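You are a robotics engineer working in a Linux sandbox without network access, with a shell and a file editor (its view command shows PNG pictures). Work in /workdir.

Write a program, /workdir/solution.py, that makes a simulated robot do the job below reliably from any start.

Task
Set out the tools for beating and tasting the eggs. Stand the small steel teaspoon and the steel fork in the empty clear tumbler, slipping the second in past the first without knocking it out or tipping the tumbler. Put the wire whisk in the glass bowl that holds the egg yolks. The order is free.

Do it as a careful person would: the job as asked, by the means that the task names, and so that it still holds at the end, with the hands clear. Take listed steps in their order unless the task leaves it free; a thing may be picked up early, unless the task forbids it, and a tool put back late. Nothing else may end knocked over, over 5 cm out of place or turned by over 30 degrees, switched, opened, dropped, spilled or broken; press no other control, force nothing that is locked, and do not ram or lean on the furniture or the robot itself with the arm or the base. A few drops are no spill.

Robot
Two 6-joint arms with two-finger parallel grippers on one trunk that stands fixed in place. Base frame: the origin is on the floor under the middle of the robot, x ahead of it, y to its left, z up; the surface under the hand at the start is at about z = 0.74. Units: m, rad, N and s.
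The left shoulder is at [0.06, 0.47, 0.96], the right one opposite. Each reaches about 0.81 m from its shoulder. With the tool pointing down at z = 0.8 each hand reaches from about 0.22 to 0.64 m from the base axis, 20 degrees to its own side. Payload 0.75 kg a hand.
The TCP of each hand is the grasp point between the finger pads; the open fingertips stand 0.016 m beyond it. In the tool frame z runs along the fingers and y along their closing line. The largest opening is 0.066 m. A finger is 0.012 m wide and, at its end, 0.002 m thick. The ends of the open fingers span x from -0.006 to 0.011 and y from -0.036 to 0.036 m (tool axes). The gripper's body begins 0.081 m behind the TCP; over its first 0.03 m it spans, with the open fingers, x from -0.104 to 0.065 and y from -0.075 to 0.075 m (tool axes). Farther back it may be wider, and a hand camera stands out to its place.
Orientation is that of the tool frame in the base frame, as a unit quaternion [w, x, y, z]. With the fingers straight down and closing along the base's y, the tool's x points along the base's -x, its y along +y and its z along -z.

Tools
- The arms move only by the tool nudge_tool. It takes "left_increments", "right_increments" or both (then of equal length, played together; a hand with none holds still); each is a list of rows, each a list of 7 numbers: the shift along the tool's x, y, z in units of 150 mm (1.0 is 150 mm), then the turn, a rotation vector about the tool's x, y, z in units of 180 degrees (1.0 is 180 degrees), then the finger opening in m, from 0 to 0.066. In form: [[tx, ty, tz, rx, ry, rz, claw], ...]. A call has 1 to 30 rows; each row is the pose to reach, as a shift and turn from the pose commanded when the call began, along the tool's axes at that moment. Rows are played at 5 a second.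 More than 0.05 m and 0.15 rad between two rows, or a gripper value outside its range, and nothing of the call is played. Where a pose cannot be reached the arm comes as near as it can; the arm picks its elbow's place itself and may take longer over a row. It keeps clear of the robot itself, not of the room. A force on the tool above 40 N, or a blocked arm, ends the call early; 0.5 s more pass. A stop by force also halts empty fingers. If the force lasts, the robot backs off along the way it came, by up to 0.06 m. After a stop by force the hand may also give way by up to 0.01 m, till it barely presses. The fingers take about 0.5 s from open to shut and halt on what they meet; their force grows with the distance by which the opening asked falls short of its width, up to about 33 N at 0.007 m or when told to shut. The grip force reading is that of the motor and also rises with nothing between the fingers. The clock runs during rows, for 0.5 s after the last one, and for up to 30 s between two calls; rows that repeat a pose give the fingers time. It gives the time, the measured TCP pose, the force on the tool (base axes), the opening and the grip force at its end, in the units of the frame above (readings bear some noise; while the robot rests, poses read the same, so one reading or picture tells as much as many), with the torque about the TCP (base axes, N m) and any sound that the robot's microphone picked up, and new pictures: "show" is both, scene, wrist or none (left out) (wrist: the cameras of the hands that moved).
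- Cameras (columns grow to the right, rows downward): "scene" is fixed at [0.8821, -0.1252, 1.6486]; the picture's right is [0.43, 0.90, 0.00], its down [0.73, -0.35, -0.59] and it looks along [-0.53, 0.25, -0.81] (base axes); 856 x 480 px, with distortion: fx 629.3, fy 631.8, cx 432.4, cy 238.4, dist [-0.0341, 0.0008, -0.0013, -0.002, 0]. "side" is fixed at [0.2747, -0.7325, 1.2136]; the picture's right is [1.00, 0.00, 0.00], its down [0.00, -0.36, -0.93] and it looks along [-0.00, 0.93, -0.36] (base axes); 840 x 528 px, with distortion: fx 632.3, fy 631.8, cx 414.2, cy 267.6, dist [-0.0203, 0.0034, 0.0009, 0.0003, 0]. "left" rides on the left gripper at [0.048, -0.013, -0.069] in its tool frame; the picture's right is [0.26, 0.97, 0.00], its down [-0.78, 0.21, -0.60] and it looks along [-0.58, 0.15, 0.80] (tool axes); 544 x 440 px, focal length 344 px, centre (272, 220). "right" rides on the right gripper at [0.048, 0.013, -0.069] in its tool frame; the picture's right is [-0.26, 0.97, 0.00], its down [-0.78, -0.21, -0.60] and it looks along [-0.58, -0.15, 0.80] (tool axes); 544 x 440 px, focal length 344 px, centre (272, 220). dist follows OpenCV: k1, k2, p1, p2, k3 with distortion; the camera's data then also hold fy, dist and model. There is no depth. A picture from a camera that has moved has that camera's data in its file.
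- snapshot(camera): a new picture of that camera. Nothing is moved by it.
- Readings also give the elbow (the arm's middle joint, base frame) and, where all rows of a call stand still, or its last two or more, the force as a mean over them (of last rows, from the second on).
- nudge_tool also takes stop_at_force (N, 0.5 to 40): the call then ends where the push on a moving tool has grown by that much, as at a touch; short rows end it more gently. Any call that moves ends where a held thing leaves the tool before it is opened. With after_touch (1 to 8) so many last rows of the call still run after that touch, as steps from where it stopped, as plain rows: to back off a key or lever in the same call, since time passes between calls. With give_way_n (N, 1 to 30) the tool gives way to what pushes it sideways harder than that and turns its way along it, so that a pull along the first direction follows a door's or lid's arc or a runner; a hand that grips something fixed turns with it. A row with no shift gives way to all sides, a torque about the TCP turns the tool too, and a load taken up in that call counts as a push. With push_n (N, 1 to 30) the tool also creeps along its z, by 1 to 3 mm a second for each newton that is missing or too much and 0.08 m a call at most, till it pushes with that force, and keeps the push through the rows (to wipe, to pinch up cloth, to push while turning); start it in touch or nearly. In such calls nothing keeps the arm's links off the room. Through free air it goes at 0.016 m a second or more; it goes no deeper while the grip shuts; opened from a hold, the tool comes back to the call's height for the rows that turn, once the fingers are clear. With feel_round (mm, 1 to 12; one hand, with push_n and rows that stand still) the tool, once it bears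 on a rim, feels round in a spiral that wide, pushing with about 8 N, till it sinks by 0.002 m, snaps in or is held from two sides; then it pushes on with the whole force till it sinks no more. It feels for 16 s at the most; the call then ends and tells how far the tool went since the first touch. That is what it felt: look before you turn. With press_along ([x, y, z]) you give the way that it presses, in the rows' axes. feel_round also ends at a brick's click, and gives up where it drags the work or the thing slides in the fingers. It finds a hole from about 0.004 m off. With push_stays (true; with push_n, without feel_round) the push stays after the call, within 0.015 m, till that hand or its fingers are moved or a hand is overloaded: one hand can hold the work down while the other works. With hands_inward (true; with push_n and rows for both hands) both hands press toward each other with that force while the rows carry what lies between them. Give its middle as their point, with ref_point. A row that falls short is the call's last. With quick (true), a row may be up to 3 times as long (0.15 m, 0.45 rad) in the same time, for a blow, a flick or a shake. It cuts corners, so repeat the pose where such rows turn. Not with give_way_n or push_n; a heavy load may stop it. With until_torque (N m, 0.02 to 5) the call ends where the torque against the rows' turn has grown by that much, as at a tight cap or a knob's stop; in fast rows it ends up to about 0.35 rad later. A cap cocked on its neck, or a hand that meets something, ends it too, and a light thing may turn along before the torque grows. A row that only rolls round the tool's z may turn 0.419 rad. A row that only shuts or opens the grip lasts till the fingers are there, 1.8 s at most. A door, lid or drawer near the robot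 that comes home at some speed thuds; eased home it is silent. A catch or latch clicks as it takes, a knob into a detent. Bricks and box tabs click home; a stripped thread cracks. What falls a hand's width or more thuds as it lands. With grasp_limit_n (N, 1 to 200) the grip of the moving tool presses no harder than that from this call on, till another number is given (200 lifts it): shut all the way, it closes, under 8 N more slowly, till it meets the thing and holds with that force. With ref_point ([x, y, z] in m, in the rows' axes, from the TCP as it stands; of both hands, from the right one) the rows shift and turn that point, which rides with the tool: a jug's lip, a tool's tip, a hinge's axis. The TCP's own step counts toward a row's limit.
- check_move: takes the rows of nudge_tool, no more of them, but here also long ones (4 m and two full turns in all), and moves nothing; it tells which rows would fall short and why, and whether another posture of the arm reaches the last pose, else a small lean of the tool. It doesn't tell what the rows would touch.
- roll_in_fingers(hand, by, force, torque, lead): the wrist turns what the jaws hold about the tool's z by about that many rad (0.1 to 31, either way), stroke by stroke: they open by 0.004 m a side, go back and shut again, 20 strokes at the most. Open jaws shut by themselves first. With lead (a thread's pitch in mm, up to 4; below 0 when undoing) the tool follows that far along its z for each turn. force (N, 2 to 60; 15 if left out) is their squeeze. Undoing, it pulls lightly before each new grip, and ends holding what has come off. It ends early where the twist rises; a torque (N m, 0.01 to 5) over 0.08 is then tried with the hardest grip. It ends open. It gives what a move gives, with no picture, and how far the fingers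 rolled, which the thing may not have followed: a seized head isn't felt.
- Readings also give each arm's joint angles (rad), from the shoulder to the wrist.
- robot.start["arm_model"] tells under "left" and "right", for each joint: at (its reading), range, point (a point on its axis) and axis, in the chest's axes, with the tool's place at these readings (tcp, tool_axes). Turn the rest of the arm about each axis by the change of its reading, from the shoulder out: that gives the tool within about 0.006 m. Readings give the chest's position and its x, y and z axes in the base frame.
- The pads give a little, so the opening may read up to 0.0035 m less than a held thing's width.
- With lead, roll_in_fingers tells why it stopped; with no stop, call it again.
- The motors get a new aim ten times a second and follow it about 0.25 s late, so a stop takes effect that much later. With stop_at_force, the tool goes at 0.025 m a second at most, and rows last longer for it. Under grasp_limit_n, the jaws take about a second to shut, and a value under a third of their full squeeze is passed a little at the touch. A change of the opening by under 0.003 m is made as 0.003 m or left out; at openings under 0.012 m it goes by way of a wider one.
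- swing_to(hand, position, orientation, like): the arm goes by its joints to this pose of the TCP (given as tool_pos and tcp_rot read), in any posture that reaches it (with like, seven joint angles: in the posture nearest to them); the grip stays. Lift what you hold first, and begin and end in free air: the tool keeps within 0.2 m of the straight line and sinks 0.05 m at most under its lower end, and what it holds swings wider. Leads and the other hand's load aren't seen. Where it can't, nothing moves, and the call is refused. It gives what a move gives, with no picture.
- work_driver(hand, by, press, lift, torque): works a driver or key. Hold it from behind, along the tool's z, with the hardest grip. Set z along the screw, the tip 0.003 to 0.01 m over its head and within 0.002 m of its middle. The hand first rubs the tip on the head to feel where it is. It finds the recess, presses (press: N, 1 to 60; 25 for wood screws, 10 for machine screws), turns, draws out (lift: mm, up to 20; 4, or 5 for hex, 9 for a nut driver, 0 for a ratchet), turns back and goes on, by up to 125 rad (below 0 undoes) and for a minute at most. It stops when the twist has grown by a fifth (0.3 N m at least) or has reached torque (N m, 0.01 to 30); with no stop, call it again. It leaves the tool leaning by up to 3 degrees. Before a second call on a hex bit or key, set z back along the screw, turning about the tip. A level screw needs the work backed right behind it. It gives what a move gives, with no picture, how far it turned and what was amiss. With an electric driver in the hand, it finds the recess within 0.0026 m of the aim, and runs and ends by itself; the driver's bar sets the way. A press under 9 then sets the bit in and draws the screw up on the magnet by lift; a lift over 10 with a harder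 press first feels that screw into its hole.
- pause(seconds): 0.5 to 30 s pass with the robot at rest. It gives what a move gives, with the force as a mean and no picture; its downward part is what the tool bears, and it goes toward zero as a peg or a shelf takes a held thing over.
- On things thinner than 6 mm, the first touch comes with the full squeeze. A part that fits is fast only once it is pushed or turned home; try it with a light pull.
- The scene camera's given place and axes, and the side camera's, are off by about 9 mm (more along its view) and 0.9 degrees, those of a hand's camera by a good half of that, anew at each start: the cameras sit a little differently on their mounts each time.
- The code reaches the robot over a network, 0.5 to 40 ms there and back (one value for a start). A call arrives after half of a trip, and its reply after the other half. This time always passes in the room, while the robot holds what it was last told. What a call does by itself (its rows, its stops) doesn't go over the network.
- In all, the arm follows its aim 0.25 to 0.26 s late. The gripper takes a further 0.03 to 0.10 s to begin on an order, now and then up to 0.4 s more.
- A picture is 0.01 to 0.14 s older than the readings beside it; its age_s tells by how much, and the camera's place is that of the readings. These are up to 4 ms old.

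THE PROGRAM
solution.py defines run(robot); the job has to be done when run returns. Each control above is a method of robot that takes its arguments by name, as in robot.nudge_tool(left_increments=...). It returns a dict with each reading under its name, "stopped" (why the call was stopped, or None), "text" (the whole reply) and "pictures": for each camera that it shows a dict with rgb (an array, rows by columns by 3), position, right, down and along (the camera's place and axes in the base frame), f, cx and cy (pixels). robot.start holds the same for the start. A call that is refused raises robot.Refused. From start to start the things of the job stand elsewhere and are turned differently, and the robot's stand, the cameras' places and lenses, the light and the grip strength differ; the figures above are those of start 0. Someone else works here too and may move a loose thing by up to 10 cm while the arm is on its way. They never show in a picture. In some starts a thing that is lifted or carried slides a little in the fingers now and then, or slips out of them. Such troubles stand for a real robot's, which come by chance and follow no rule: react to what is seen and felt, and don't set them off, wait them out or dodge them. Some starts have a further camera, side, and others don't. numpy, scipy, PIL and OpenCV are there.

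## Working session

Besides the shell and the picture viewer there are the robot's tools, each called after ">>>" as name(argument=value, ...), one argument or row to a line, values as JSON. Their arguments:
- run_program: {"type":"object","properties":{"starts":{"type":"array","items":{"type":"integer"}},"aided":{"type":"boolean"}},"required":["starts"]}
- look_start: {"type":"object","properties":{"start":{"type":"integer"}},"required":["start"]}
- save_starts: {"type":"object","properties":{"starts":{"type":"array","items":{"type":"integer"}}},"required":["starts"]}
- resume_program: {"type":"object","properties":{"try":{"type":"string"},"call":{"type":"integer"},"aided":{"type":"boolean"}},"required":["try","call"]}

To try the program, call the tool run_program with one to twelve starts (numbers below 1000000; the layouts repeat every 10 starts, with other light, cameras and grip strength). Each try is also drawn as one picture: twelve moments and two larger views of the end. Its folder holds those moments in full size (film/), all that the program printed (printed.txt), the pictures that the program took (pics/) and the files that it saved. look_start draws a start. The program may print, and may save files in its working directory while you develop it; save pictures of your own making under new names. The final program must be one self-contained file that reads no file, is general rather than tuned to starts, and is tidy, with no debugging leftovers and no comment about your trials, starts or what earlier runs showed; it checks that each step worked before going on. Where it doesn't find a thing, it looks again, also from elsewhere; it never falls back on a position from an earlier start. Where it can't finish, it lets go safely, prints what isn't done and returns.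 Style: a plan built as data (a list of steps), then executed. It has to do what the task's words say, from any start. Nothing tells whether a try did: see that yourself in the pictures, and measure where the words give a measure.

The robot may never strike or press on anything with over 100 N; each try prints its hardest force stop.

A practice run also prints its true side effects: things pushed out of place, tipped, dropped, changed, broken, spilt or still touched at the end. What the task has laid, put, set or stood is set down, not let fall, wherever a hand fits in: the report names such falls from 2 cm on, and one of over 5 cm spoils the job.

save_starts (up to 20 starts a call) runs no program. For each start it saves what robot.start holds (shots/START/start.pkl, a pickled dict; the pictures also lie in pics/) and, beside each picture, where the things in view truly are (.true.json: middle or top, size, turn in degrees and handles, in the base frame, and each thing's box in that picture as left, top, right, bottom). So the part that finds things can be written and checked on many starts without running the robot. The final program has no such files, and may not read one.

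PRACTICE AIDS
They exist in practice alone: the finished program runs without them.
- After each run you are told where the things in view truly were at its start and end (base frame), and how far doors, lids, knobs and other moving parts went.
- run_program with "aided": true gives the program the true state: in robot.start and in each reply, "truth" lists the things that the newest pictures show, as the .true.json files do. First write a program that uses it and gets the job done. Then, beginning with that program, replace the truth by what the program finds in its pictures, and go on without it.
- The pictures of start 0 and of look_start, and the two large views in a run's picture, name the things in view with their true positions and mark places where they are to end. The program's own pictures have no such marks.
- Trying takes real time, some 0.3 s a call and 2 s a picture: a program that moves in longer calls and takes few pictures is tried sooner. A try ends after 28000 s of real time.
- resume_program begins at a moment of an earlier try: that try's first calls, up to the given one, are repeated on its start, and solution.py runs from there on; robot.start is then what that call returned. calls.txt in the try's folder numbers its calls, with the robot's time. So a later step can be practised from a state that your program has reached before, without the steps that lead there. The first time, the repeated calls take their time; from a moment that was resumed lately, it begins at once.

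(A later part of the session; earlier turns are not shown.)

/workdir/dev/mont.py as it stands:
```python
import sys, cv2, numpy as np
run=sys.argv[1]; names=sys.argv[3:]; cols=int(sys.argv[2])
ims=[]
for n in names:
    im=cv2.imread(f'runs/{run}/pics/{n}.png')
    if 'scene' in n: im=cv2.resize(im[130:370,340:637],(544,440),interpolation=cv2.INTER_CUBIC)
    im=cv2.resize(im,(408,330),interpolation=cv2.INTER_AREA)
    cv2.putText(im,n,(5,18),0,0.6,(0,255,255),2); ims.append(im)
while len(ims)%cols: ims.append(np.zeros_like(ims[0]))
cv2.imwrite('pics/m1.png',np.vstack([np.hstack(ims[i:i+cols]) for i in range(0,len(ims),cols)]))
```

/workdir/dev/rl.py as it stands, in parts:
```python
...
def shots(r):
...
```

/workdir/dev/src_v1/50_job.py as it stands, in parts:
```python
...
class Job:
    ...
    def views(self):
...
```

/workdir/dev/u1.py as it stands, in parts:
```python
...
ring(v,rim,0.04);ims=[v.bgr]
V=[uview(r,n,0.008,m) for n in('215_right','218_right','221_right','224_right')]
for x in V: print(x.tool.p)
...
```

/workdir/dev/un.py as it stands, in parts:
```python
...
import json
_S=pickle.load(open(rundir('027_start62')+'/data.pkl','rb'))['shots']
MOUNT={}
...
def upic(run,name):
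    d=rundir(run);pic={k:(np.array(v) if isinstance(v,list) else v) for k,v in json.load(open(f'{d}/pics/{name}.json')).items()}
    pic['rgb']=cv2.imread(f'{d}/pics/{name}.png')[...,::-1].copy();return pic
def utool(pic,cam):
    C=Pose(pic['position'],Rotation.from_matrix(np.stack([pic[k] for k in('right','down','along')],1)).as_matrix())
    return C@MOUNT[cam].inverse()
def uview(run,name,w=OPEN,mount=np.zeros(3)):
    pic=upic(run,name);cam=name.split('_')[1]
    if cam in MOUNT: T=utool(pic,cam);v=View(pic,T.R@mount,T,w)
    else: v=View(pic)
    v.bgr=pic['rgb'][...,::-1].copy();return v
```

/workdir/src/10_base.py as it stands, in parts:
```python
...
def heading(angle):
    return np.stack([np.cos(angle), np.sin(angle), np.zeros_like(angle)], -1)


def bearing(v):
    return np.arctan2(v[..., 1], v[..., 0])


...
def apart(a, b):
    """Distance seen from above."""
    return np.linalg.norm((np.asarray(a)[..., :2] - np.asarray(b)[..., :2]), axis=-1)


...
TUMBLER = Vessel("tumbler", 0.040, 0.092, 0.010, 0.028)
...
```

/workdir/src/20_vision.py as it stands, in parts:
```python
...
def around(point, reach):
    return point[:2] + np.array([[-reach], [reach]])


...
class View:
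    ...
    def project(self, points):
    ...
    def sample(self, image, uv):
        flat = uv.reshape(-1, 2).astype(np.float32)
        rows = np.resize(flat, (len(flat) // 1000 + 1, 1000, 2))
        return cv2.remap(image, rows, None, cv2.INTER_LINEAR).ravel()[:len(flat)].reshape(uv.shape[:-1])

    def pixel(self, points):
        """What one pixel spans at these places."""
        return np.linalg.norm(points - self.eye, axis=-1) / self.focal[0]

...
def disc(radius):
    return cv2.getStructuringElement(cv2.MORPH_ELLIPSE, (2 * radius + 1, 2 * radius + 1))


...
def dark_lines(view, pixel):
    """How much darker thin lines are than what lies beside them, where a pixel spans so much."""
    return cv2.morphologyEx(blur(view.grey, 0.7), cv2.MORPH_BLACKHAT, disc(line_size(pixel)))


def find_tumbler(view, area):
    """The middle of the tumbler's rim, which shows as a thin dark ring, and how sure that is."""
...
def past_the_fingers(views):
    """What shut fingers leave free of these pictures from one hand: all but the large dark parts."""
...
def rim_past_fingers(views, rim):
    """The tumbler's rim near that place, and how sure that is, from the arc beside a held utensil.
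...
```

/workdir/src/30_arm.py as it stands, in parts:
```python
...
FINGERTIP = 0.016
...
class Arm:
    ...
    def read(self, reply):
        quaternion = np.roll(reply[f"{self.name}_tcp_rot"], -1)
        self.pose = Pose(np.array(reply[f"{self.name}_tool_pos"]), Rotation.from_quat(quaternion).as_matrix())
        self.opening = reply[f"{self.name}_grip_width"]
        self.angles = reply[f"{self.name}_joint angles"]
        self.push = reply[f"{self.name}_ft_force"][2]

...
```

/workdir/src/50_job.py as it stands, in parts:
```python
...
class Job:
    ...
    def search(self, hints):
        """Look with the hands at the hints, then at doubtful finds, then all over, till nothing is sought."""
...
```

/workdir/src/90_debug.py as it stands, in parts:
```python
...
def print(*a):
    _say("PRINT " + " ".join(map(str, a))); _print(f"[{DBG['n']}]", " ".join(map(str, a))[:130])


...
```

View /workdir/pics/m1.png

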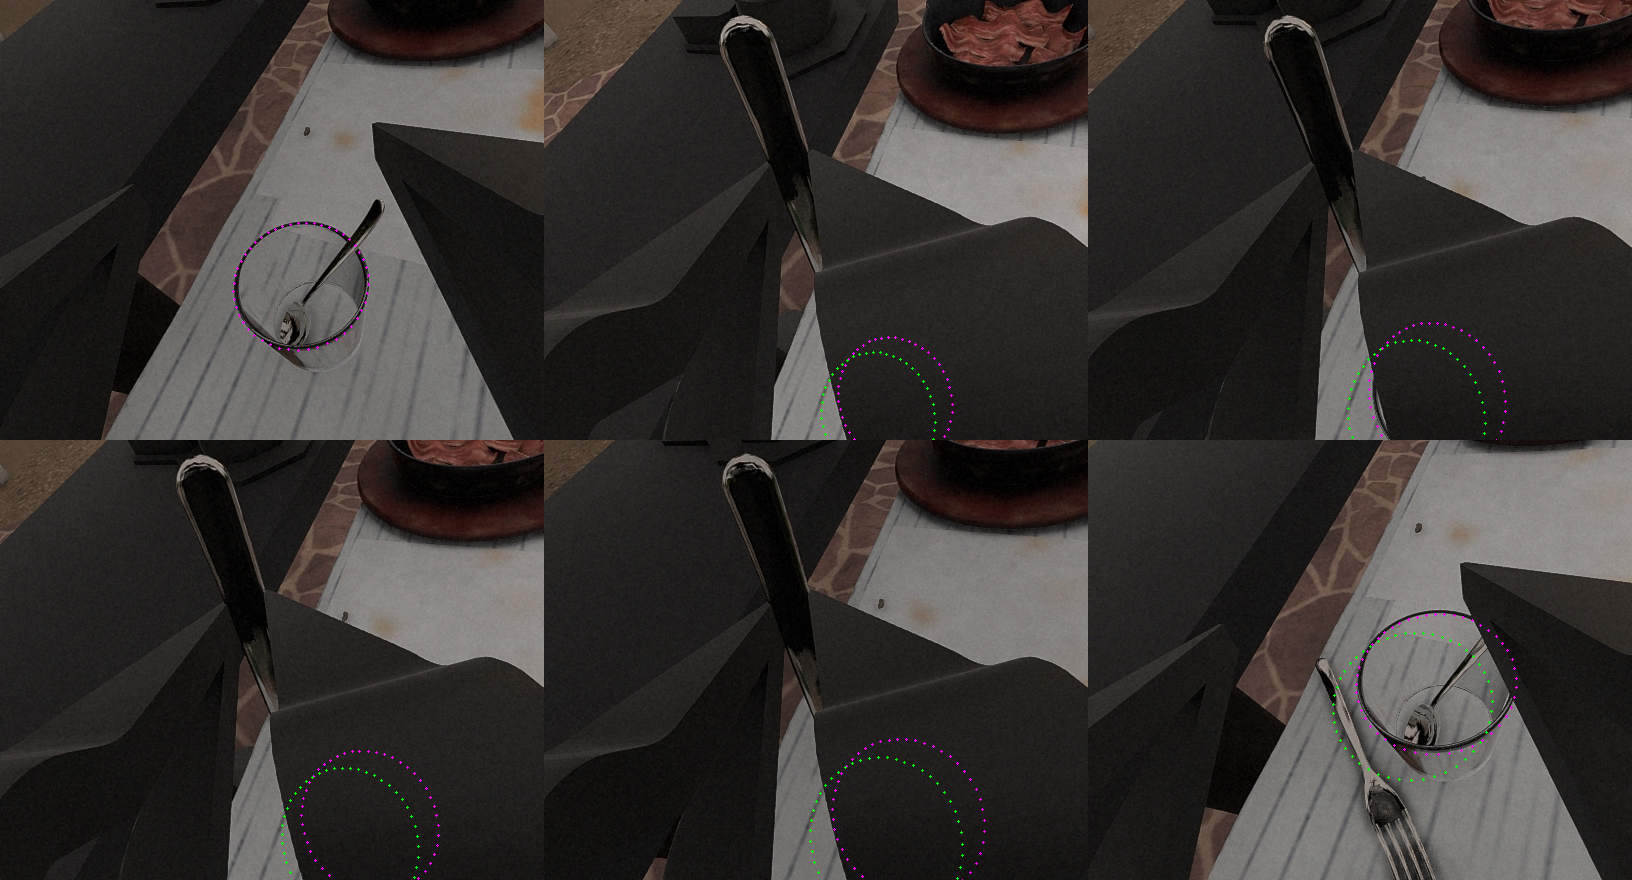

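```bash
cd /workdir; ls -ld --time-style=full-iso runs/028_start10* | cut -c30-; nproc; cat > dev/u2.py <<'E'
exec(open('/workdir/dev/un.py').read())
r='028_start102'
for n in '253 260 264 274 309 313 324 332 338 342 355 519 526 530 539 573 578 582 592 628 633 637 648 687 693 697 707 743 749 752 761'.split():
    T=utool(upic(r,n+'_left'),'left');f=T.R[:,2]
    print(n,T.p,'fingertip',T.p+f*FINGERTIP,'yaw',np.degrees(bearing(-T.R[:,0]+0*f)).round(),'f',f,'y',T.R[:,1])
E
python3 dev/u2.py; grep -h "rim_past" runs/02[4-7]*/trace.txt | head -12
```

```text
 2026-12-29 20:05:51.104135666 +0000 runs/028_start100
 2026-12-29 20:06:31.988137161 +0000 runs/028_start101
 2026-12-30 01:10:24.440803542 +0000 runs/028_start102
 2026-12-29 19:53:39.884108941 +0000 runs/028_start103
 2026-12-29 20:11:04.580147124 +0000 runs/028_start104
 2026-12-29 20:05:19.100134497 +0000 runs/028_start105
 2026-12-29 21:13:22.820283753 +0000 runs/028_start106
 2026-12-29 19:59:18.388121313 +0000 runs/028_start107
 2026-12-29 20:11:03.196147073 +0000 runs/028_start108
 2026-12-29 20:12:41.032150649 +0000 runs/028_start109
2
253 [0.253 0.126 0.88 ] fingertip [0.253 0.12  0.865] yaw -28.0 f [-0.02  -0.418 -0.908] y [ 0.498  0.784 -0.371]
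260 [0.246 0.122 0.814] fingertip [0.245 0.116 0.8  ] yaw -29.0 f [-0.032 -0.422 -0.906] y [ 0.514  0.77  -0.377]
264 [0.25  0.078 0.777] fingertip [0.249 0.071 0.762] yaw -28.0 f [-0.023 -0.421 -0.907] y [ 0.503  0.779 -0.374]
274 [0.251 0.076 0.761] fingertip [0.25  0.07  0.746] yaw -28.0 f [-0.019 -0.42  -0.907] y [ 0.503  0.78  -0.372]
309 [0.255 0.127 0.815] fingertip [0.253 0.12  0.801] yaw -41.0 f [-0.114 -0.406 -0.907] y [ 0.665  0.647 -0.373]
313 [0.257 0.087 0.776] fingertip [0.254 0.081 0.762] yaw -43.0 f [-0.152 -0.38  -0.912] y [ 0.672  0.637 -0.378]
324 [0.259 0.084 0.761] fingertip [0.256 0.078 0.746] yaw -42.0 f [-0.151 -0.379 -0.913] y [ 0.656  0.653 -0.38 ]
332 [0.244 0.144 0.879] fingertip [0.244 0.14  0.863] yaw -43.0 f [ 0.003 -0.284 -0.959] y [ 0.694  0.691 -0.202]
338 [0.26  0.121 0.814] fingertip [0.26  0.116 0.799] yaw -44.0 f [ 0.005 -0.293 -0.956] y [ 0.706  0.678 -0.204]
342 [0.262 0.094 0.779] fingertip [0.263 0.088 0.764] yaw -43.0 f [ 0.071 -0.367 -0.928] y [ 0.712  0.67  -0.21 ]
355 [0.252 0.1   0.759] fingertip [0.252 0.095 0.744] yaw -43.0 f [ 0.021 -0.319 -0.948] y [ 0.709  0.673 -0.211]
519 [0.259 0.161 0.87 ] fingertip [0.259 0.153 0.856] yaw -36.0 f [ 0.028 -0.517 -0.856] y [ 0.655  0.656 -0.374]
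526 [0.265 0.127 0.813] fingertip [0.266 0.119 0.799] yaw -36.0 f [ 0.053 -0.538 -0.841] y [ 0.666  0.647 -0.372]
530 [0.255 0.097 0.778] fingertip [0.257 0.088 0.764] yaw -35.0 f [ 0.079 -0.55  -0.832] y [ 0.657  0.656 -0.371]
539 [0.255 0.097 0.763] fingertip [0.257 0.088 0.749] yaw -35.0 f [ 0.081 -0.545 -0.835] y [ 0.657  0.659 -0.366]
573 [0.248 0.188 0.87 ] fingertip [0.246 0.182 0.855] yaw -43.0 f [-0.151 -0.378 -0.914] y [ 0.678  0.633 -0.374]
578 [0.248 0.159 0.817] fingertip [0.246 0.153 0.802] yaw -44.0 f [-0.132 -0.402 -0.906] y [ 0.695  0.615 -0.374]
582 [0.249 0.117 0.775] fingertip [0.246 0.112 0.76 ] yaw -46.0 f [-0.213 -0.319 -0.924] y [ 0.694  0.616 -0.373]
592 [0.252 0.113 0.76 ] fingertip [0.249 0.108 0.746] yaw -45.0 f [-0.206 -0.329 -0.922] y [ 0.674  0.635 -0.377]
628 [0.26  0.192 0.869] fingertip [0.256 0.186 0.855] yaw -52.0 f [-0.21  -0.353 -0.912] y [ 0.762  0.525 -0.379]
633 [0.262 0.159 0.811] fingertip [0.259 0.153 0.797] yaw -53.0 f [-0.197 -0.371 -0.908] y [ 0.784  0.496 -0.373]
637 [0.255 0.127 0.776] fingertip [0.252 0.121 0.762] yaw -54.0 f [-0.206 -0.378 -0.903] y [ 0.794  0.475 -0.38 ]
648 [0.26  0.117 0.76 ] fingertip [0.256 0.112 0.746] yaw -56.0 f [-0.257 -0.287 -0.923] y [ 0.788  0.491 -0.372]
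687 [0.259 0.175 0.88 ] fingertip [0.257 0.166 0.867] yaw -57.0 f [-0.144 -0.521 -0.841] y [ 0.852  0.367 -0.374]
693 [0.262 0.162 0.812] fingertip [0.26  0.153 0.799] yaw -60.0 f [-0.18  -0.513 -0.839] y [ 0.871  0.314 -0.378]
697 [0.256 0.121 0.775] fingertip [0.252 0.113 0.762] yaw -61.0 f [-0.212 -0.472 -0.856] y [ 0.867  0.312 -0.387]
707 [0.259 0.116 0.762] fingertip [0.256 0.108 0.749] yaw -61.0 f [-0.191 -0.49  -0.851] y [ 0.872  0.314 -0.376]
743 [0.267 0.193 0.881] fingertip [0.264 0.185 0.867] yaw -61.0 f [-0.179 -0.506 -0.844] y [ 0.875  0.31  -0.372]
749 [0.259 0.162 0.806] fingertip [0.257 0.154 0.793] yaw -60.0 f [-0.18  -0.509 -0.842] y [ 0.867  0.321 -0.38 ]
752 [0.255 0.122 0.776] fingertip [0.251 0.115 0.762] yaw -62.0 f [-0.213 -0.465 -0.859] y [ 0.868  0.313 -0.385]
761 [0.254 0.121 0.762] fingertip [0.251 0.114 0.748] yaw -62.0 f [-0.21  -0.465 -0.86 ] y [ 0.869  0.314 -0.383]
[98 161s]   rim_past_fingers((V, V), [0.417 0.034 0.812]) -> ([0.415 0.042 0.814], 0.784) [0.1s]
[103 166s]   rim_past_fingers((V, V), [0.415 0.042 0.814]) -> ([0.42  0.037 0.816], 0.875) [0.1s]
[208 320s]   rim_past_fingers((V, V), [0.422 0.047 0.835]) -> ([0.411 0.05  0.834], 0.976) [0.1s]
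[213 325s]   rim_past_fingers((V, V), [0.411 0.05  0.834]) -> ([0.418 0.045 0.833], 0.688) [0.1s]
[84 175s]   rim_past_fingers((V, V), [0.418 0.059 0.833]) -> None [0.0s]
[89 181s]   rim_past_fingers((V, V), [0.418 0.059 0.833]) -> None [0.0s]
[173 285s]   rim_past_fingers((V, V), [0.402 0.048 0.818]) -> None [0.0s]
[178 291s]   rim_past_fingers((V, V), [0.402 0.048 0.818]) -> ([0.405 0.048 0.817], 0.792) [0.1s]
[225 510s]   rim_past_fingers((V, V), [0.296 0.134 0.833]) -> ([0.295 0.136 0.833], 0.949) [0.1s]
[229 514s]   rim_past_fingers((V, V), [0.295 0.136 0.833]) -> ([0.295 0.134 0.834], 0.902) [0.1s]
[268 568s]   rim_past_fingers((V, V), [0.291 0.136 0.833]) -> ([0.29  0.134 0.832], 0.905) [0.1s]
[272 572s]   rim_past_fingers((V, V), [0.29  0.134 0.832]) -> ([0.29  0.135 0.831], 0.860) [0.1s]
```

```bash
cd /workdir && rm -f pics/m1.png; python3 dev/mont.py 028_start102 4 313_left 324_left 330_scene 342_left 355_left 361_scene 539_left 545_scene 592_left 599_scene 648_left 654_scene 707_left 713_scene 752_left 761_left
```

```text
(no output)
```

View /workdir/pics/m1.png

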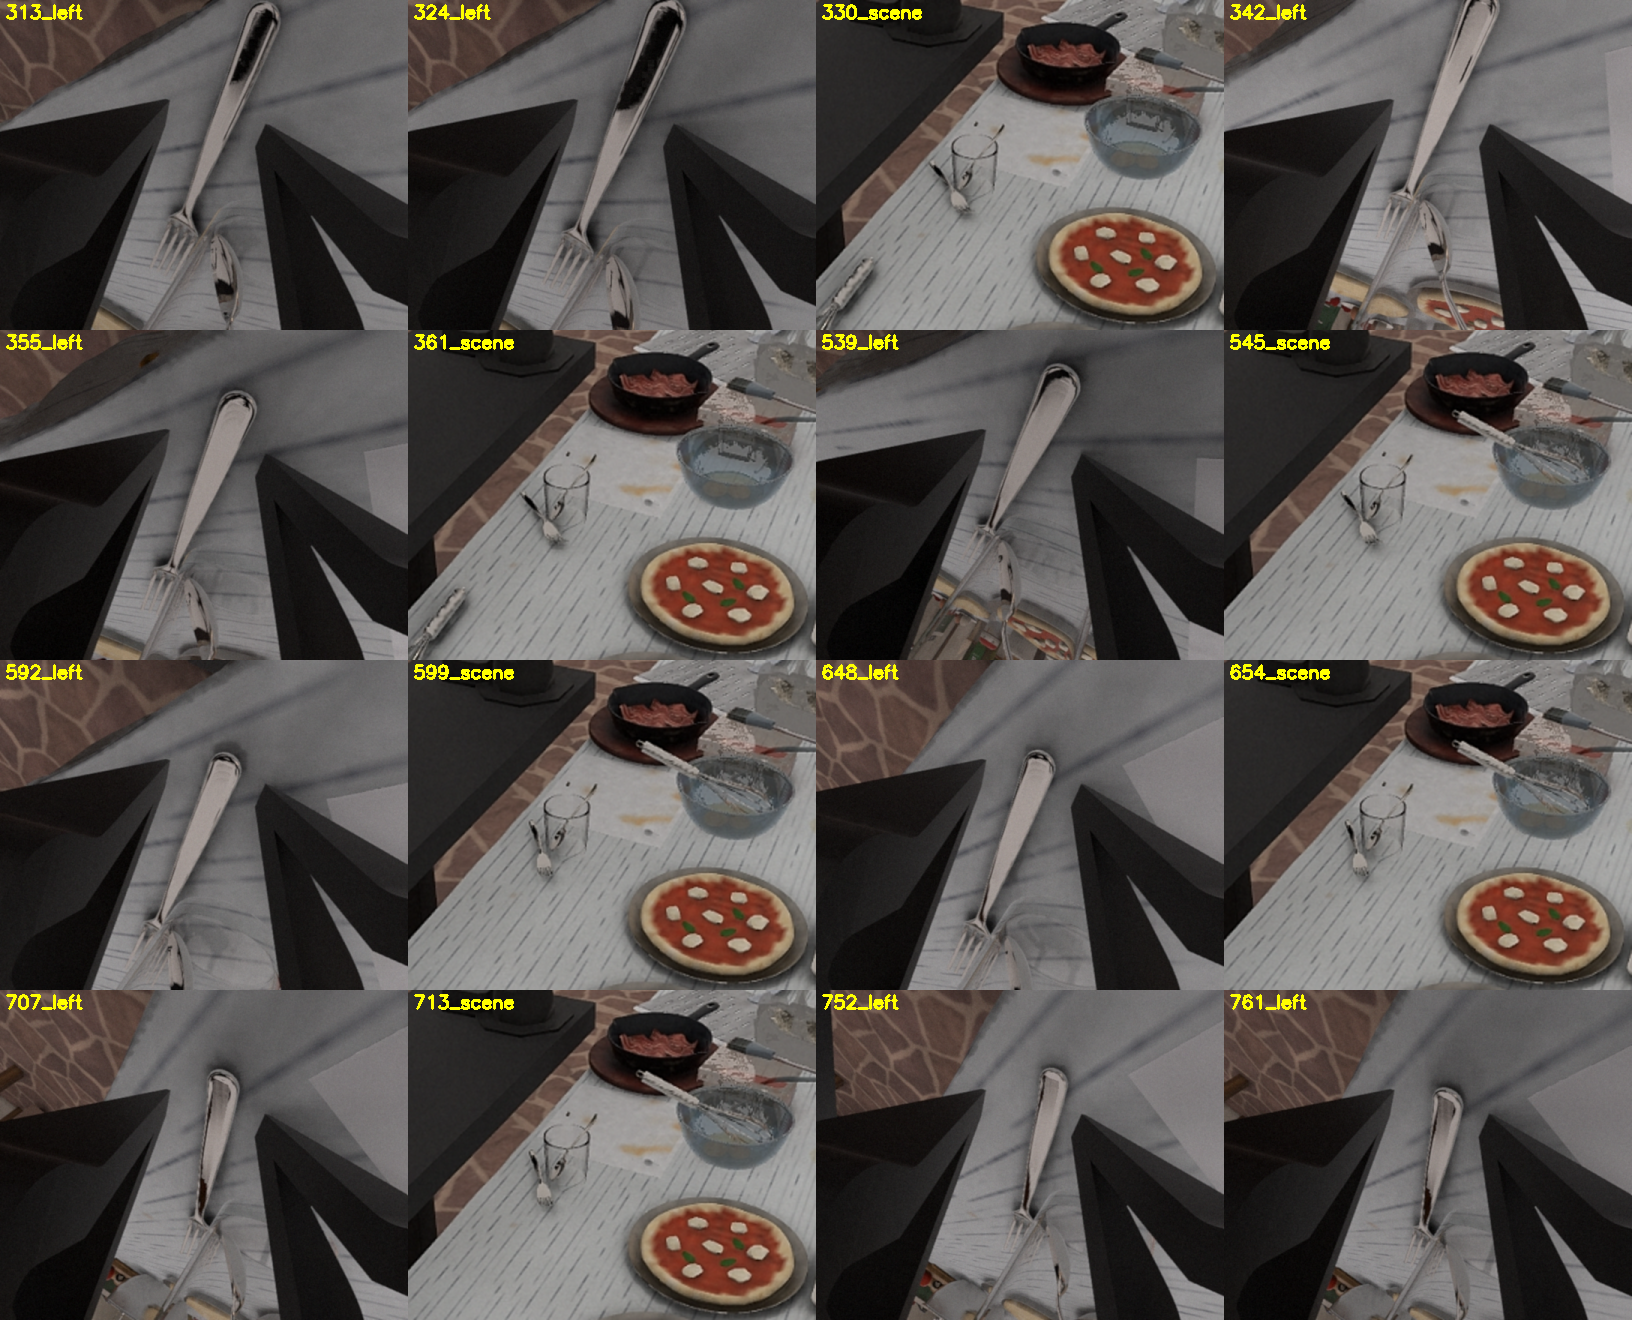

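```bash
cd /workdir && ls -l --time-style=full-iso runs/028_start102/pics/*scene.png | awk '{print $7,$9}' | cut -c1-8,19- | tr '\n' ' '; echo; ls -l --time-style=full-iso runs/028_start102/ runs/028_start106 | cut -c24-; for d in runs/02[67]_*; do echo -n "$(basename $d) $(stat -c %y $d | cut -c12-19) $(tail -1 $d/calls.txt); "; done; echo; python3 - <<'E'
import glob,re
for f in sorted(glob.glob('/workdir/runs/0[12]*/trace.txt')):
    L=open(f).read().splitlines()
    for i,l in enumerate(L):
        m=re.search(r'grasp\(G\((\w+) (\w+) s=(\S+) a=(\S+) r=(\S+) k=(\S+)\)',l)
        if m and m[5] not in('0','-0'):
            out=''
            for l2 in L[i+1:i+60]:
                if 'set_fingers' in l2 and '(0.000' in l2: out+=' w='+re.search(r'w=(\S+)',l2)[1]
                if 'PRINT' in l2: out+=' '+l2.split('PRINT')[1][:60];break
                if 'set_down' in l2: out+=' OK';break
            print(f.split('/')[-2],m.groups(),out)
E
```

```text
00:00:00 runs/028_start102/pics/000_scene.png 00:00:00 runs/028_start102/pics/007_scene.png 00:00:00 runs/028_start102/pics/101_scene.png 00:00:00 runs/028_start102/pics/122_scene.png 00:00:00 runs/028_start102/pics/131_scene.png 00:00:00 runs/028_start102/pics/167_scene.png 00:00:00 runs/028_start102/pics/184_scene.png 00:00:00 runs/028_start102/pics/235_scene.png 00:00:00 runs/028_start102/pics/281_scene.png 00:00:00 runs/028_start102/pics/301_scene.png 00:00:00 runs/028_start102/pics/330_scene.png 00:00:00 runs/028_start102/pics/361_scene.png 00:00:00 runs/028_start102/pics/433_scene.png 00:00:00 runs/028_start102/pics/439_scene.png 00:00:00 runs/028_start102/pics/449_scene.png 00:00:00 runs/028_start102/pics/453_scene.png 00:00:00 runs/028_start102/pics/487_scene.png 00:00:00 runs/028_start102/pics/545_scene.png 00:00:00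 runs/028_start102/pics/599_scene.png 00:00:00 runs/028_start102/pics/654_scene.png 00:00:00 runs/028_start102/pics/713_scene.png 


t   16361 1970-01-01 00:00:00.000000000 +0000 calls.txt
t    4096 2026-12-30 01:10:24.244803535 +0000 film
t 1479555 1970-01-01 00:00:00.000000000 +0000 film.png
t   20480 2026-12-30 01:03:30.329865807 +0000 pics
t     614 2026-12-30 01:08:04.313771686 +0000 printed.txt
t   72644 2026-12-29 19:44:19.904155301 +0000 solution.py



t   12248 1970-01-01 00:00:00.000000000 +0000 calls.txt
t    4096 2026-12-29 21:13:22.656283747 +0000 film
t 1353087 1970-01-01 00:00:00.000000000 +0000 film.png
t   12288 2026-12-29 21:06:15.001328429 +0000 pics
t     645 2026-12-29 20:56:04.000245785 +0000 printed.txt
t   72644 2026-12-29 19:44:23.182631856 +0000 solution.py
026_start40 13:41:29 191 287.5 s nudge_tool; 026_start45 13:45:23 270 400.5 s nudge_tool; 026_start47 13:48:05 367 614.2 s nudge_tool; 026_start50 13:39:38 188 284.5 s nudge_tool; 026_start51 13:42:30 209 323.1 s nudge_tool; 026_start52 13:49:23 476 763.9 s nudge_tool; 026_start54 13:45:35 317 515.6 s nudge_tool; 026_start56 14:11:52 289 445.3 s nudge_tool; 026_start57 13:49:30 285 421.7 s nudge_tool; 026_start59 13:31:24 250 384.5 s nudge_tool; 027_start53 14:57:09 235 333.6 s nudge_tool; 027_start55 17:43:15 328 635.4 s nudge_tool; 027_start58 14:58:39 296 410.7 s nudge_tool; 027_start60 14:55:09 193 285.9 s nudge_tool; 027_start61 15:00:46 341 584.4 s nudge_tool; 027_start62 15:40:47 428 650.2 s nudge_tool; 027_start63 14:54:29 193 290.6 s nudge_tool; 027_start64 14:59:29 275 390.5 s nudge_tool; 027_start65 16:29:20 317 580.4 s nudge_tool; 027_start67 14:58:21 254 374.6 s nudge_tool; 027_start68 19:22:31 581 1040.5 s nudge_tool; 027_start69 14:57:43 240 345.6 s nudge_tool; 
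024_start28 ('right', 'teaspoon', '0.085', '12', '-12', '0)')   teaspoon: the teaspoon is no longer there
024_start28 ('right', 'teaspoon', '0.056', '0', '-22', '0)')  w=0.0043 OK
024_start28 ('right', 'whisk', '0.200', '-12', '12', '0)')  w=0.0192 OK
024_start29 ('right', 'fork', '0.105', '12', '12', '0)')  w=0.0064 OK
024_start33 ('left', 'teaspoon', '0.056', '-25', '-12', '0)')  w=0.005 OK
024_start36 ('right', 'teaspoon', '0.068', '12', '-12', '0)')   teaspoon: the teaspoon is no longer there
024_start36 ('right', 'teaspoon', '0.056', '-12', '-22', '0)')  w=0.005 OK
024_start36 ('right', 'whisk', '0.200', '-12', '12', '0)')  w=0.02 OK
024_start38 ('right', 'teaspoon', '0.068', '12', '-12', '0)')  w=0.0047  teaspoon: the right arm was stopped: stopped in row 5 (righ
024_start38 ('right', 'teaspoon', '0.068', '0', '-12', '0)')  w=0.0047 OK
024_start38 ('right', 'whisk', '0.200', '12', '-12', '0)')  w=0.0187 OK
025_start40 ('right', 'teaspoon', '0.056', '12', '-12', '0)')  w=0.0047 OK
025_start42 ('right', 'fork', '0.105', '12', '12', '0)')  w=0.0067 OK
025_start44 ('left', 'teaspoon', '0.068', '12', '12', '0)')  w=0.0046 OK
025_start45 ('right', 'whisk', '0.200', '-25', '12', '0)')  w=0.0197 OK
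025_start47 ('right', 'whisk', '0.200', '-25', '-12', '0)')  w=0.0192 OK
025_start47 ('left', 'whisk', '0.225', '40', '-12', '0)')   whisk: the whisk does not lie as expected
025_start47 ('right', 'whisk', '0.200', '-25', '-12', '0)')   whisk: the whisk does not lie as expected
025_start47 ('right', 'whisk', '0.200', '-25', '-12', '-12)')  w=0.0189 OK
025_start47 ('right', 'whisk', '0.200', '-25', '-12', '0)')   whisk: the whisk does not lie as expected
025_start48 ('right', 'teaspoon', '0.068', '12', '-12', '0)')  w=0.0045 OK
025_start49 ('right', 'fork', '0.105', '12', '12', '0)')  w=0.0064 OK
026_start45 ('right', 'whisk', '0.200', '-25', '-12', '0)')  w=0.0194 OK
026_start47 ('right', 'teaspoon', '0.068', '-25', '-12', '0)')  w=0.0051 OK
026_start47 ('right', 'whisk', '0.200', '-25', '-22', '0)')  w=0.0195 OK
026_start54 ('left', 'teaspoon', '0.068', '12', '12', '0)')  w=0.0051 OK
026_start56 ('right', 'teaspoon', '0.068', '12', '-12', '0)')  w=0.0042  teaspoon: the right arm was stopped: stopped in row 5 (righ
026_start56 ('right', 'teaspoon', '0.085', '0', '-12', '0)')  w=0.0059 OK
026_start59 ('right', 'fork', '0.105', '12', '12', '0)')  w=0.0062 OK
027_start58 ('right', 'teaspoon', '0.068', '12', '-12', '0)')  w=0.0046 OK
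027_start61 ('right', 'teaspoon', '0.068', '12', '-22', '0)')  w=0.0019 OK
027_start62 ('right', 'teaspoon', '0.068', '0', '-12', '0)')  w=0.0048 OK
027_start62 ('right', 'teaspoon', '0.085', '12', '-22', '0)')  w=0.0017 OK
027_start62 ('right', 'whisk', '0.200', '12', '-12', '0)')  w=0.0188 OK
027_start64 ('left', 'teaspoon', '0.068', '12', '12', '0)')  w=0.0051 OK
027_start64 ('right', 'whisk', '0.200', '-12', '-12', '0)')  w=0.0191 OK
027_start68 ('right', 'teaspoon', '0.068', '0', '-12', '0)')   teaspoon: the teaspoon is no longer there
027_start68 ('right', 'teaspoon', '0.068', '12', '12', '0)')   teaspoon: the teaspoon does not lie as expected
027_start68 ('right', 'fork', '0.182', '-12', '22', '0)')  w=0.0  fork: the fork is not in the right hand
027_start68 ('right', 'teaspoon', '0.056', '-12', '-22', '12)')  w=0.0026 OK
027_start69 ('right', 'fork', '0.105', '12', '12', '0)')  w=0.0065 OK
```

```bash
cd /workdir && for r in 026_start56 027_start55 027_start62 027_start65 027_start68 026_start52 026_start47; do echo "== $r"; grep -E "PRINT|release\(" runs/$r/trace.txt | cut -c1-110; done
```

```text
== 026_start56
[30 54s] PRINT teaspoon: the right arm was stopped: stopped in row 5 (right hand): the held thing left the too
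[117 165s]  release(tumbler)
[165 236s]  release(tumbler)
[169 242s] PRINT fork: it is not clear what the tumbler holds
[262 372s]  release(bowl of yolks)
[266 378s] PRINT whisk: it is not clear what the bowl of yolks holds
== 027_start55
[46 76s]  release(tumbler)
[101 160s]  release(tumbler)
[186 271s]  release(bowl of yolks)
[190 278s] PRINT whisk: it is not clear what the bowl of yolks holds
[234 381s] PRINT whisk: the whisk or the bowl of yolks is nowhere to be seen
[281 511s] PRINT whisk: the whisk or the bowl of yolks is nowhere to be seen
== 027_start62
[53 88s] PRINT teaspoon: the way into the tumbler is not as expected
[93 144s] PRINT teaspoon: the teaspoon is not in the right hand
[127 200s] PRINT teaspoon: the right arm was stopped: stopped in row 25 (right hand): the held thing left the 
[208 322s] PRINT teaspoon: the right arm was stopped: stopped in row 14 (right hand): the held thing left the 
[245 381s] PRINT teaspoon: the teaspoon is not between the fingers
[288 449s]  release(tumbler)
[375 566s]  release(bowl of yolks)
[422 636s]  release(tumbler)
== 027_start65
[45 73s]  release(tumbler)
[100 156s]  release(tumbler)
[104 162s] PRINT fork: it is not clear what the tumbler holds
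[123 217s] PRINT whisk: the whisk is no longer there
[194 306s] PRINT whisk: the whisk sits badly in the fingers
[244 386s]  release(bowl of yolks)
[248 393s] PRINT whisk: it is not clear what the bowl of yolks holds
[292 508s] PRINT whisk: the whisk or the bowl of yolks is nowhere to be seen
== 027_start68
[25 82s] PRINT teaspoon: the teaspoon is no longer there
[30 102s] PRINT teaspoon: the teaspoon is no longer there
[34 123s] PRINT teaspoon: the teaspoon is no longer there
[38 143s] PRINT teaspoon: the teaspoon is no longer there
[42 164s] PRINT teaspoon: the teaspoon does not lie as expected
[69 206s] PRINT fork: the right arm was stopped: stopped in row 9 (right hand): the held thing left the tool; 
[101 256s] PRINT fork: the fork is not in the right hand
[187 362s]  release(tumbler)
[281 482s]  release(bowl of yolks)
[285 488s] PRINT whisk: it is not clear what the bowl of yolks holds
[319 586s] PRINT teaspoon: the teaspoon is no longer there
[365 706s] PRINT teaspoon: the teaspoon or the tumbler is nowhere to be seen
[474 884s] PRINT teaspoon: the tumbler is no longer there
[526 956s] PRINT teaspoon: the right arm was stopped: stopped in row 5 (right hand): the held thing left the t
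[575 1023s]  release(tumbler)
== 026_start52
[69 146s] PRINT teaspoon: the teaspoon is not in the right hand
[102 199s] PRINT teaspoon: the right arm was stopped: stopped in row 4 (right hand): the held thing left the t
[135 252s] PRINT teaspoon: the right arm was stopped: stopped in row 9 (right hand): the held thing left the t
[184 332s]  release(tumbler)
[231 407s]  release(tumbler)
[235 413s] PRINT fork: it is not clear what the tumbler holds
[309 514s] PRINT whisk: the whisk is not between the fingers
[383 613s] PRINT whisk: the left arm was stopped: stopped in row 5 (left hand): the held thing left the tool; 
[422 676s] PRINT whisk: the whisk is not in the left hand
[471 753s]  release(bowl of yolks)
== 026_start47
[32 84s] PRINT teaspoon: the teaspoon is no longer there
[94 191s] PRINT teaspoon: the teaspoon does not lie as expected
[183 331s]  release(tumbler)
[218 383s] PRINT fork: the right arm was stopped: stopped in row 1 (right hand): the held thing left the tool;
[268 464s]  release(tumbler)
[272 469s] PRINT fork: it is not clear what the tumbler holds
[362 602s]  release(bowl of yolks)
```

```bash
cd /workdir && cat > dev/u3.py <<'E'
exec(open('/workdir/dev/un.py').read())
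def detail(views,rim):
    free, view = past_the_fingers(views), views[-1]
    ring = heading(np.linspace(0, 2 * np.pi, 96, endpoint=False)) * (TUMBLER.radius - 0.0015)
    along=lambda im,r: view.sample(im, view.project(r[..., None, :] + ring))
    a=rim_past_fingers(views,rim)
    n0=along(free,rim).sum()
    if a is None: return n0,None
    before, line = (dark_lines(v, v.pixel(rim)) for v in views)
    d=along(cv2.dilate(line,disc(2)),a[0])[along(free,a[0])>0.99]
    return n0,(a[0],a[1],along(free,a[0]).sum(),np.median(d) if len(d) else 0)
cases=[]
for d in sorted(glob.glob('/workdir/runs/02[3-7]_*')):
    r=os.path.basename(d)
    if not os.path.exists(d+'/data.pkl'): continue
    S=[s for s in shots(r) if s['cam'] in MOUNT and 'file' in s]
    for i,s in enumerate(S):
        if s['stack'][-1:]==['bring'] and s['load'] and s['load'][1]!='whisk' and S[i-1]['stack'][-1:]==['bring']:
            rel=S[i+3] if i+3<len(S) and S[i+3]['stack'][-1:]==['release'] else None
            rim=s['rim'];n0,a=detail([view(S[i-1]),view(s)],rim)
            rr=find_tumbler(view(rel),around(rim,0.04)) if rel else (None,0)
            T=np.array(s['truth']['tumbler']['centre'])
            j=max(k for k in range(i) if S[k]['stack'][-1:]==['sight'])
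            mv=np.linalg.norm(T-S[j]['truth']['tumbler']['centre'])
            cases.append(dict(run=r,A=S[i-1],B=s,rim=rim,rel=rr,low=S[i+1:i+3] if rel else None,mv=mv))
            print(r[2:].replace('_start','_'),s['n'],s['load'][1][:2],f'n0={n0:.0f}',f'mv={mv*1000:.0f}' if mv>0.002 else '',
              '' if a is None else f'n1={a[2]:.0f} sc={a[1]:.2f} dk={a[3]:.2f} sh={apart(a[0],rim)*1000:.0f}',
              '' if rel is None else f'| rel {apart(rr[0],rim)*1000:.0f}'+('' if a is None else f' {apart(rr[0],a[0])*1000:.0f}'),flush=True)
pickle.dump(cases,open('/workdir/dev/rimcases.pkl','wb'))
r='028_start102';m=np.array([0.001,0.003,-0.011]);V=[uview(r,n,0.008,m) for n in('215_right','218_right')]
print(detail(V,np.array([0.338,0.054,0.834])))
E
time python3 dev/u3.py 2>&1 | grep -v mismatch
```

```text
4_28 98 te n0=33  n1=26 sc=0.78 dk=1.31 sh=8 | rel 8 15
4_28 208 fo n0=28  n1=38 sc=0.98 dk=1.21 sh=12 | rel 4 16
4_29 84 te n0=0   | rel 1
4_29 173 fo n0=5   | rel 4
4_33 225 te n0=38  n1=37 sc=0.95 dk=1.16 sh=3 | rel 1 4
4_33 268 fo n0=38  n1=36 sc=0.90 dk=1.62 sh=3 | rel 1 2
4_35 37 te n0=17  n1=12 sc=0.77 dk=1.25 sh=5 | rel 2 6
4_35 93 fo n0=0   | rel 2
4_36 94 te n0=46  n1=38 sc=0.85 dk=1.22 sh=3 
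4_36 141 fo n0=32  n1=34 sc=0.74 dk=1.18 sh=4 | rel 0 4
4_38 128 te n0=44  n1=35 sc=0.74 dk=1.34 sh=8 | rel 2 8
4_38 176 fo n0=44  n1=50 sc=0.94 dk=1.29 sh=7 | rel 1 7
5_40 121 te n0=44  n1=42 sc=0.89 dk=1.29 sh=3 | rel 1 4
5_40 170 fo n0=38  n1=40 sc=0.78 dk=1.20 sh=5 | rel 1 4
5_41 56 te n0=20  n1=22 sc=0.82 dk=1.16 sh=3 | rel 1 3
5_41 104 fo n0=56  n1=56 sc=0.95 dk=0.77 sh=1 | rel 3 4
5_42 101 te n0=34  n1=37 sc=1.01 dk=1.02 sh=2 | rel 1 2
5_42 202 fo n0=50  n1=48 sc=0.91 dk=0.82 sh=2 | rel 1 1
5_43 39 te n0=17  n1=19 sc=1.00 dk=1.45 sh=3 | rel 1 2
5_43 117 fo n0=33  n1=33 sc=0.81 dk=1.68 sh=2 | rel 0 2
5_44 106 te n0=32  n1=29 sc=0.80 dk=1.25 sh=2 | rel 1 2
5_44 153 fo n0=26  n1=26 sc=0.90 dk=1.21 sh=1 | rel 2 2
5_45 52 te n0=19  n1=17 sc=1.05 dk=1.47 sh=4 | rel 2 5
5_45 105 fo n0=18  n1=23 sc=0.94 dk=1.51 sh=6 | rel 0 6
5_46 84 te n0=37  n1=39 sc=0.98 dk=1.39 sh=2 | rel 1 3
5_46 129 fo n0=41  n1=43 sc=0.92 dk=1.19 sh=3 | rel 1 3
5_47 146 te n0=3   | rel 1
5_47 192 fo n0=29  n1=39 sc=0.88 dk=1.10 sh=18 | rel 2 19
5_48 89 te n0=26  n1=33 sc=0.89 dk=1.69 sh=13 | rel 5 17
5_48 136 fo n0=20  n1=30 sc=1.00 dk=1.48 sh=11 | rel 6 17
5_49 58 te n0=37  n1=35 sc=0.93 dk=1.30 sh=3 | rel 2 3
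5_49 145 fo n0=32  n1=31 sc=0.72 dk=1.02 sh=2 | rel 2 3
6_40 42 te n0=45  n1=43 sc=0.84 dk=1.24 sh=2 | rel 3 4
6_40 89 fo n0=33  n1=33 sc=0.70 dk=1.28 sh=4 | rel 1 5
6_45 44 te n0=0   | rel 2
6_45 100 fo n0=16  n1=21 sc=0.96 dk=1.49 sh=7 | rel 2 9
6_47 175 te n0=20  n1=19 sc=0.94 dk=1.82 sh=3 | rel 0 3
6_47 259 fo n0=29  n1=37 sc=0.88 dk=1.12 sh=18 | rel 5 14
6_50 41 te n0=21  n1=17 sc=0.76 dk=1.61 sh=3 | rel 0 3
6_50 85 fo n0=20  n1=17 sc=0.83 dk=1.62 sh=4 | rel 1 5
6_51 61 te n0=30  n1=31 sc=0.97 dk=1.37 sh=2 | rel 1 3
6_51 106 fo n0=39  n1=32 sc=0.74 dk=1.37 sh=3 | rel 2 5
6_52 175 te n0=21  n1=19 sc=0.88 dk=1.58 sh=4 | rel 0 3
6_52 222 fo n0=24  n1=24 sc=0.88 dk=1.46 sh=1 | rel 1 0
6_54 98 te n0=34  n1=33 sc=0.96 dk=0.99 sh=2 | rel 2 4
6_54 183 fo n0=31  n1=31 sc=0.71 dk=1.26 sh=3 | rel 1 3
6_56 109 te n0=25  n1=25 sc=0.99 dk=1.45 sh=2 | rel 2 4
6_56 156 fo n0=47  n1=48 sc=0.96 dk=1.42 sh=2 | rel 3 1
6_57 101 te n0=19  n1=20 sc=0.98 dk=1.36 sh=1 | rel 3 2
6_57 147 fo n0=31  n1=40 sc=0.82 dk=1.07 sh=18 | rel 1 16
6_59 47 te n0=33  n1=34 sc=0.92 dk=1.35 sh=0 | rel 2 2
6_59 137 fo n0=42  n1=47 sc=0.91 dk=0.88 sh=7 | rel 1 8
7_53 83 te n0=21  n1=26 sc=1.05 dk=1.79 sh=3 | rel 1 3
7_53 132 fo n0=34  n1=38 sc=0.88 dk=1.66 sh=6 | rel 1 5
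7_55 38 te n0=20  n1=20 sc=1.07 dk=1.29 sh=1 | rel 4 5
7_55 92 fo n0=29  n1=32 sc=0.82 dk=1.26 sh=6 | rel 1 7
7_58 89 te n0=31  n1=21 sc=0.66 dk=1.56 sh=11 | rel 7 15
7_58 138 fo n0=41  n1=47 sc=0.90 dk=1.39 sh=9 | rel 4 13
7_60 43 te n0=36  n1=34 sc=0.89 dk=1.05 sh=3 | rel 1 4
7_60 91 fo n0=26  n1=25 sc=0.90 dk=1.01 sh=4 | rel 1 4
7_61 154 te n0=43  n1=44 sc=0.89 dk=1.34 sh=2 | rel 1 2
7_61 199 fo n0=54  n1=55 sc=0.93 dk=0.99 sh=2 | rel 2 4
7_62 280 fo n0=47  n1=47 sc=0.82 dk=1.03 sh=2 | rel 1 2
7_62 414 te n0=38  n1=37 sc=0.92 dk=1.11 sh=2 | rel 1 1
7_63 39 te n0=29  n1=34 sc=0.98 dk=1.24 sh=4 | rel 2 3
7_63 86 fo n0=35  n1=35 sc=0.82 dk=1.05 sh=2 | rel 1 3
7_64 87 te n0=33  n1=23 sc=0.75 dk=1.37 sh=6 | rel 1 5
7_64 170 fo n0=28  n1=28 sc=0.84 dk=1.57 sh=4 | rel 2 2
7_65 37 te n0=12  n1=13 sc=0.90 dk=1.62 sh=2 | rel 4 6
7_65 91 fo n0=25  n1=29 sc=0.88 dk=1.52 sh=6 | rel 3 8
7_67 40 te n0=19  n1=18 sc=0.99 dk=1.24 sh=2 | rel 1 2
7_67 87 fo n0=30  n1=20 sc=0.69 dk=1.20 sh=16 | rel 2 13
7_68 177 fo n0=24  n1=32 sc=0.91 dk=1.38 sh=17 | rel 3 14
7_68 474 te n0=30  n1=8 sc=0.35 dk=1.31 sh=14 
7_68 565 te n0=0   | rel 4
7_69 45 te n0=37  n1=38 sc=0.98 dk=1.56 sh=3 | rel 1 3
7_69 135 fo n0=41  n1=46 sc=0.90 dk=0.99 sh=7 | rel 1 6
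(np.float32(12.793945), (array([0.331, 0.039, 0.834]), np.float64(0.6607669616519174), np.float32(17.1875), np.float32(0.299446)))
real	0m17.461s
user	0m15.620s
sys	0m1.637s
```

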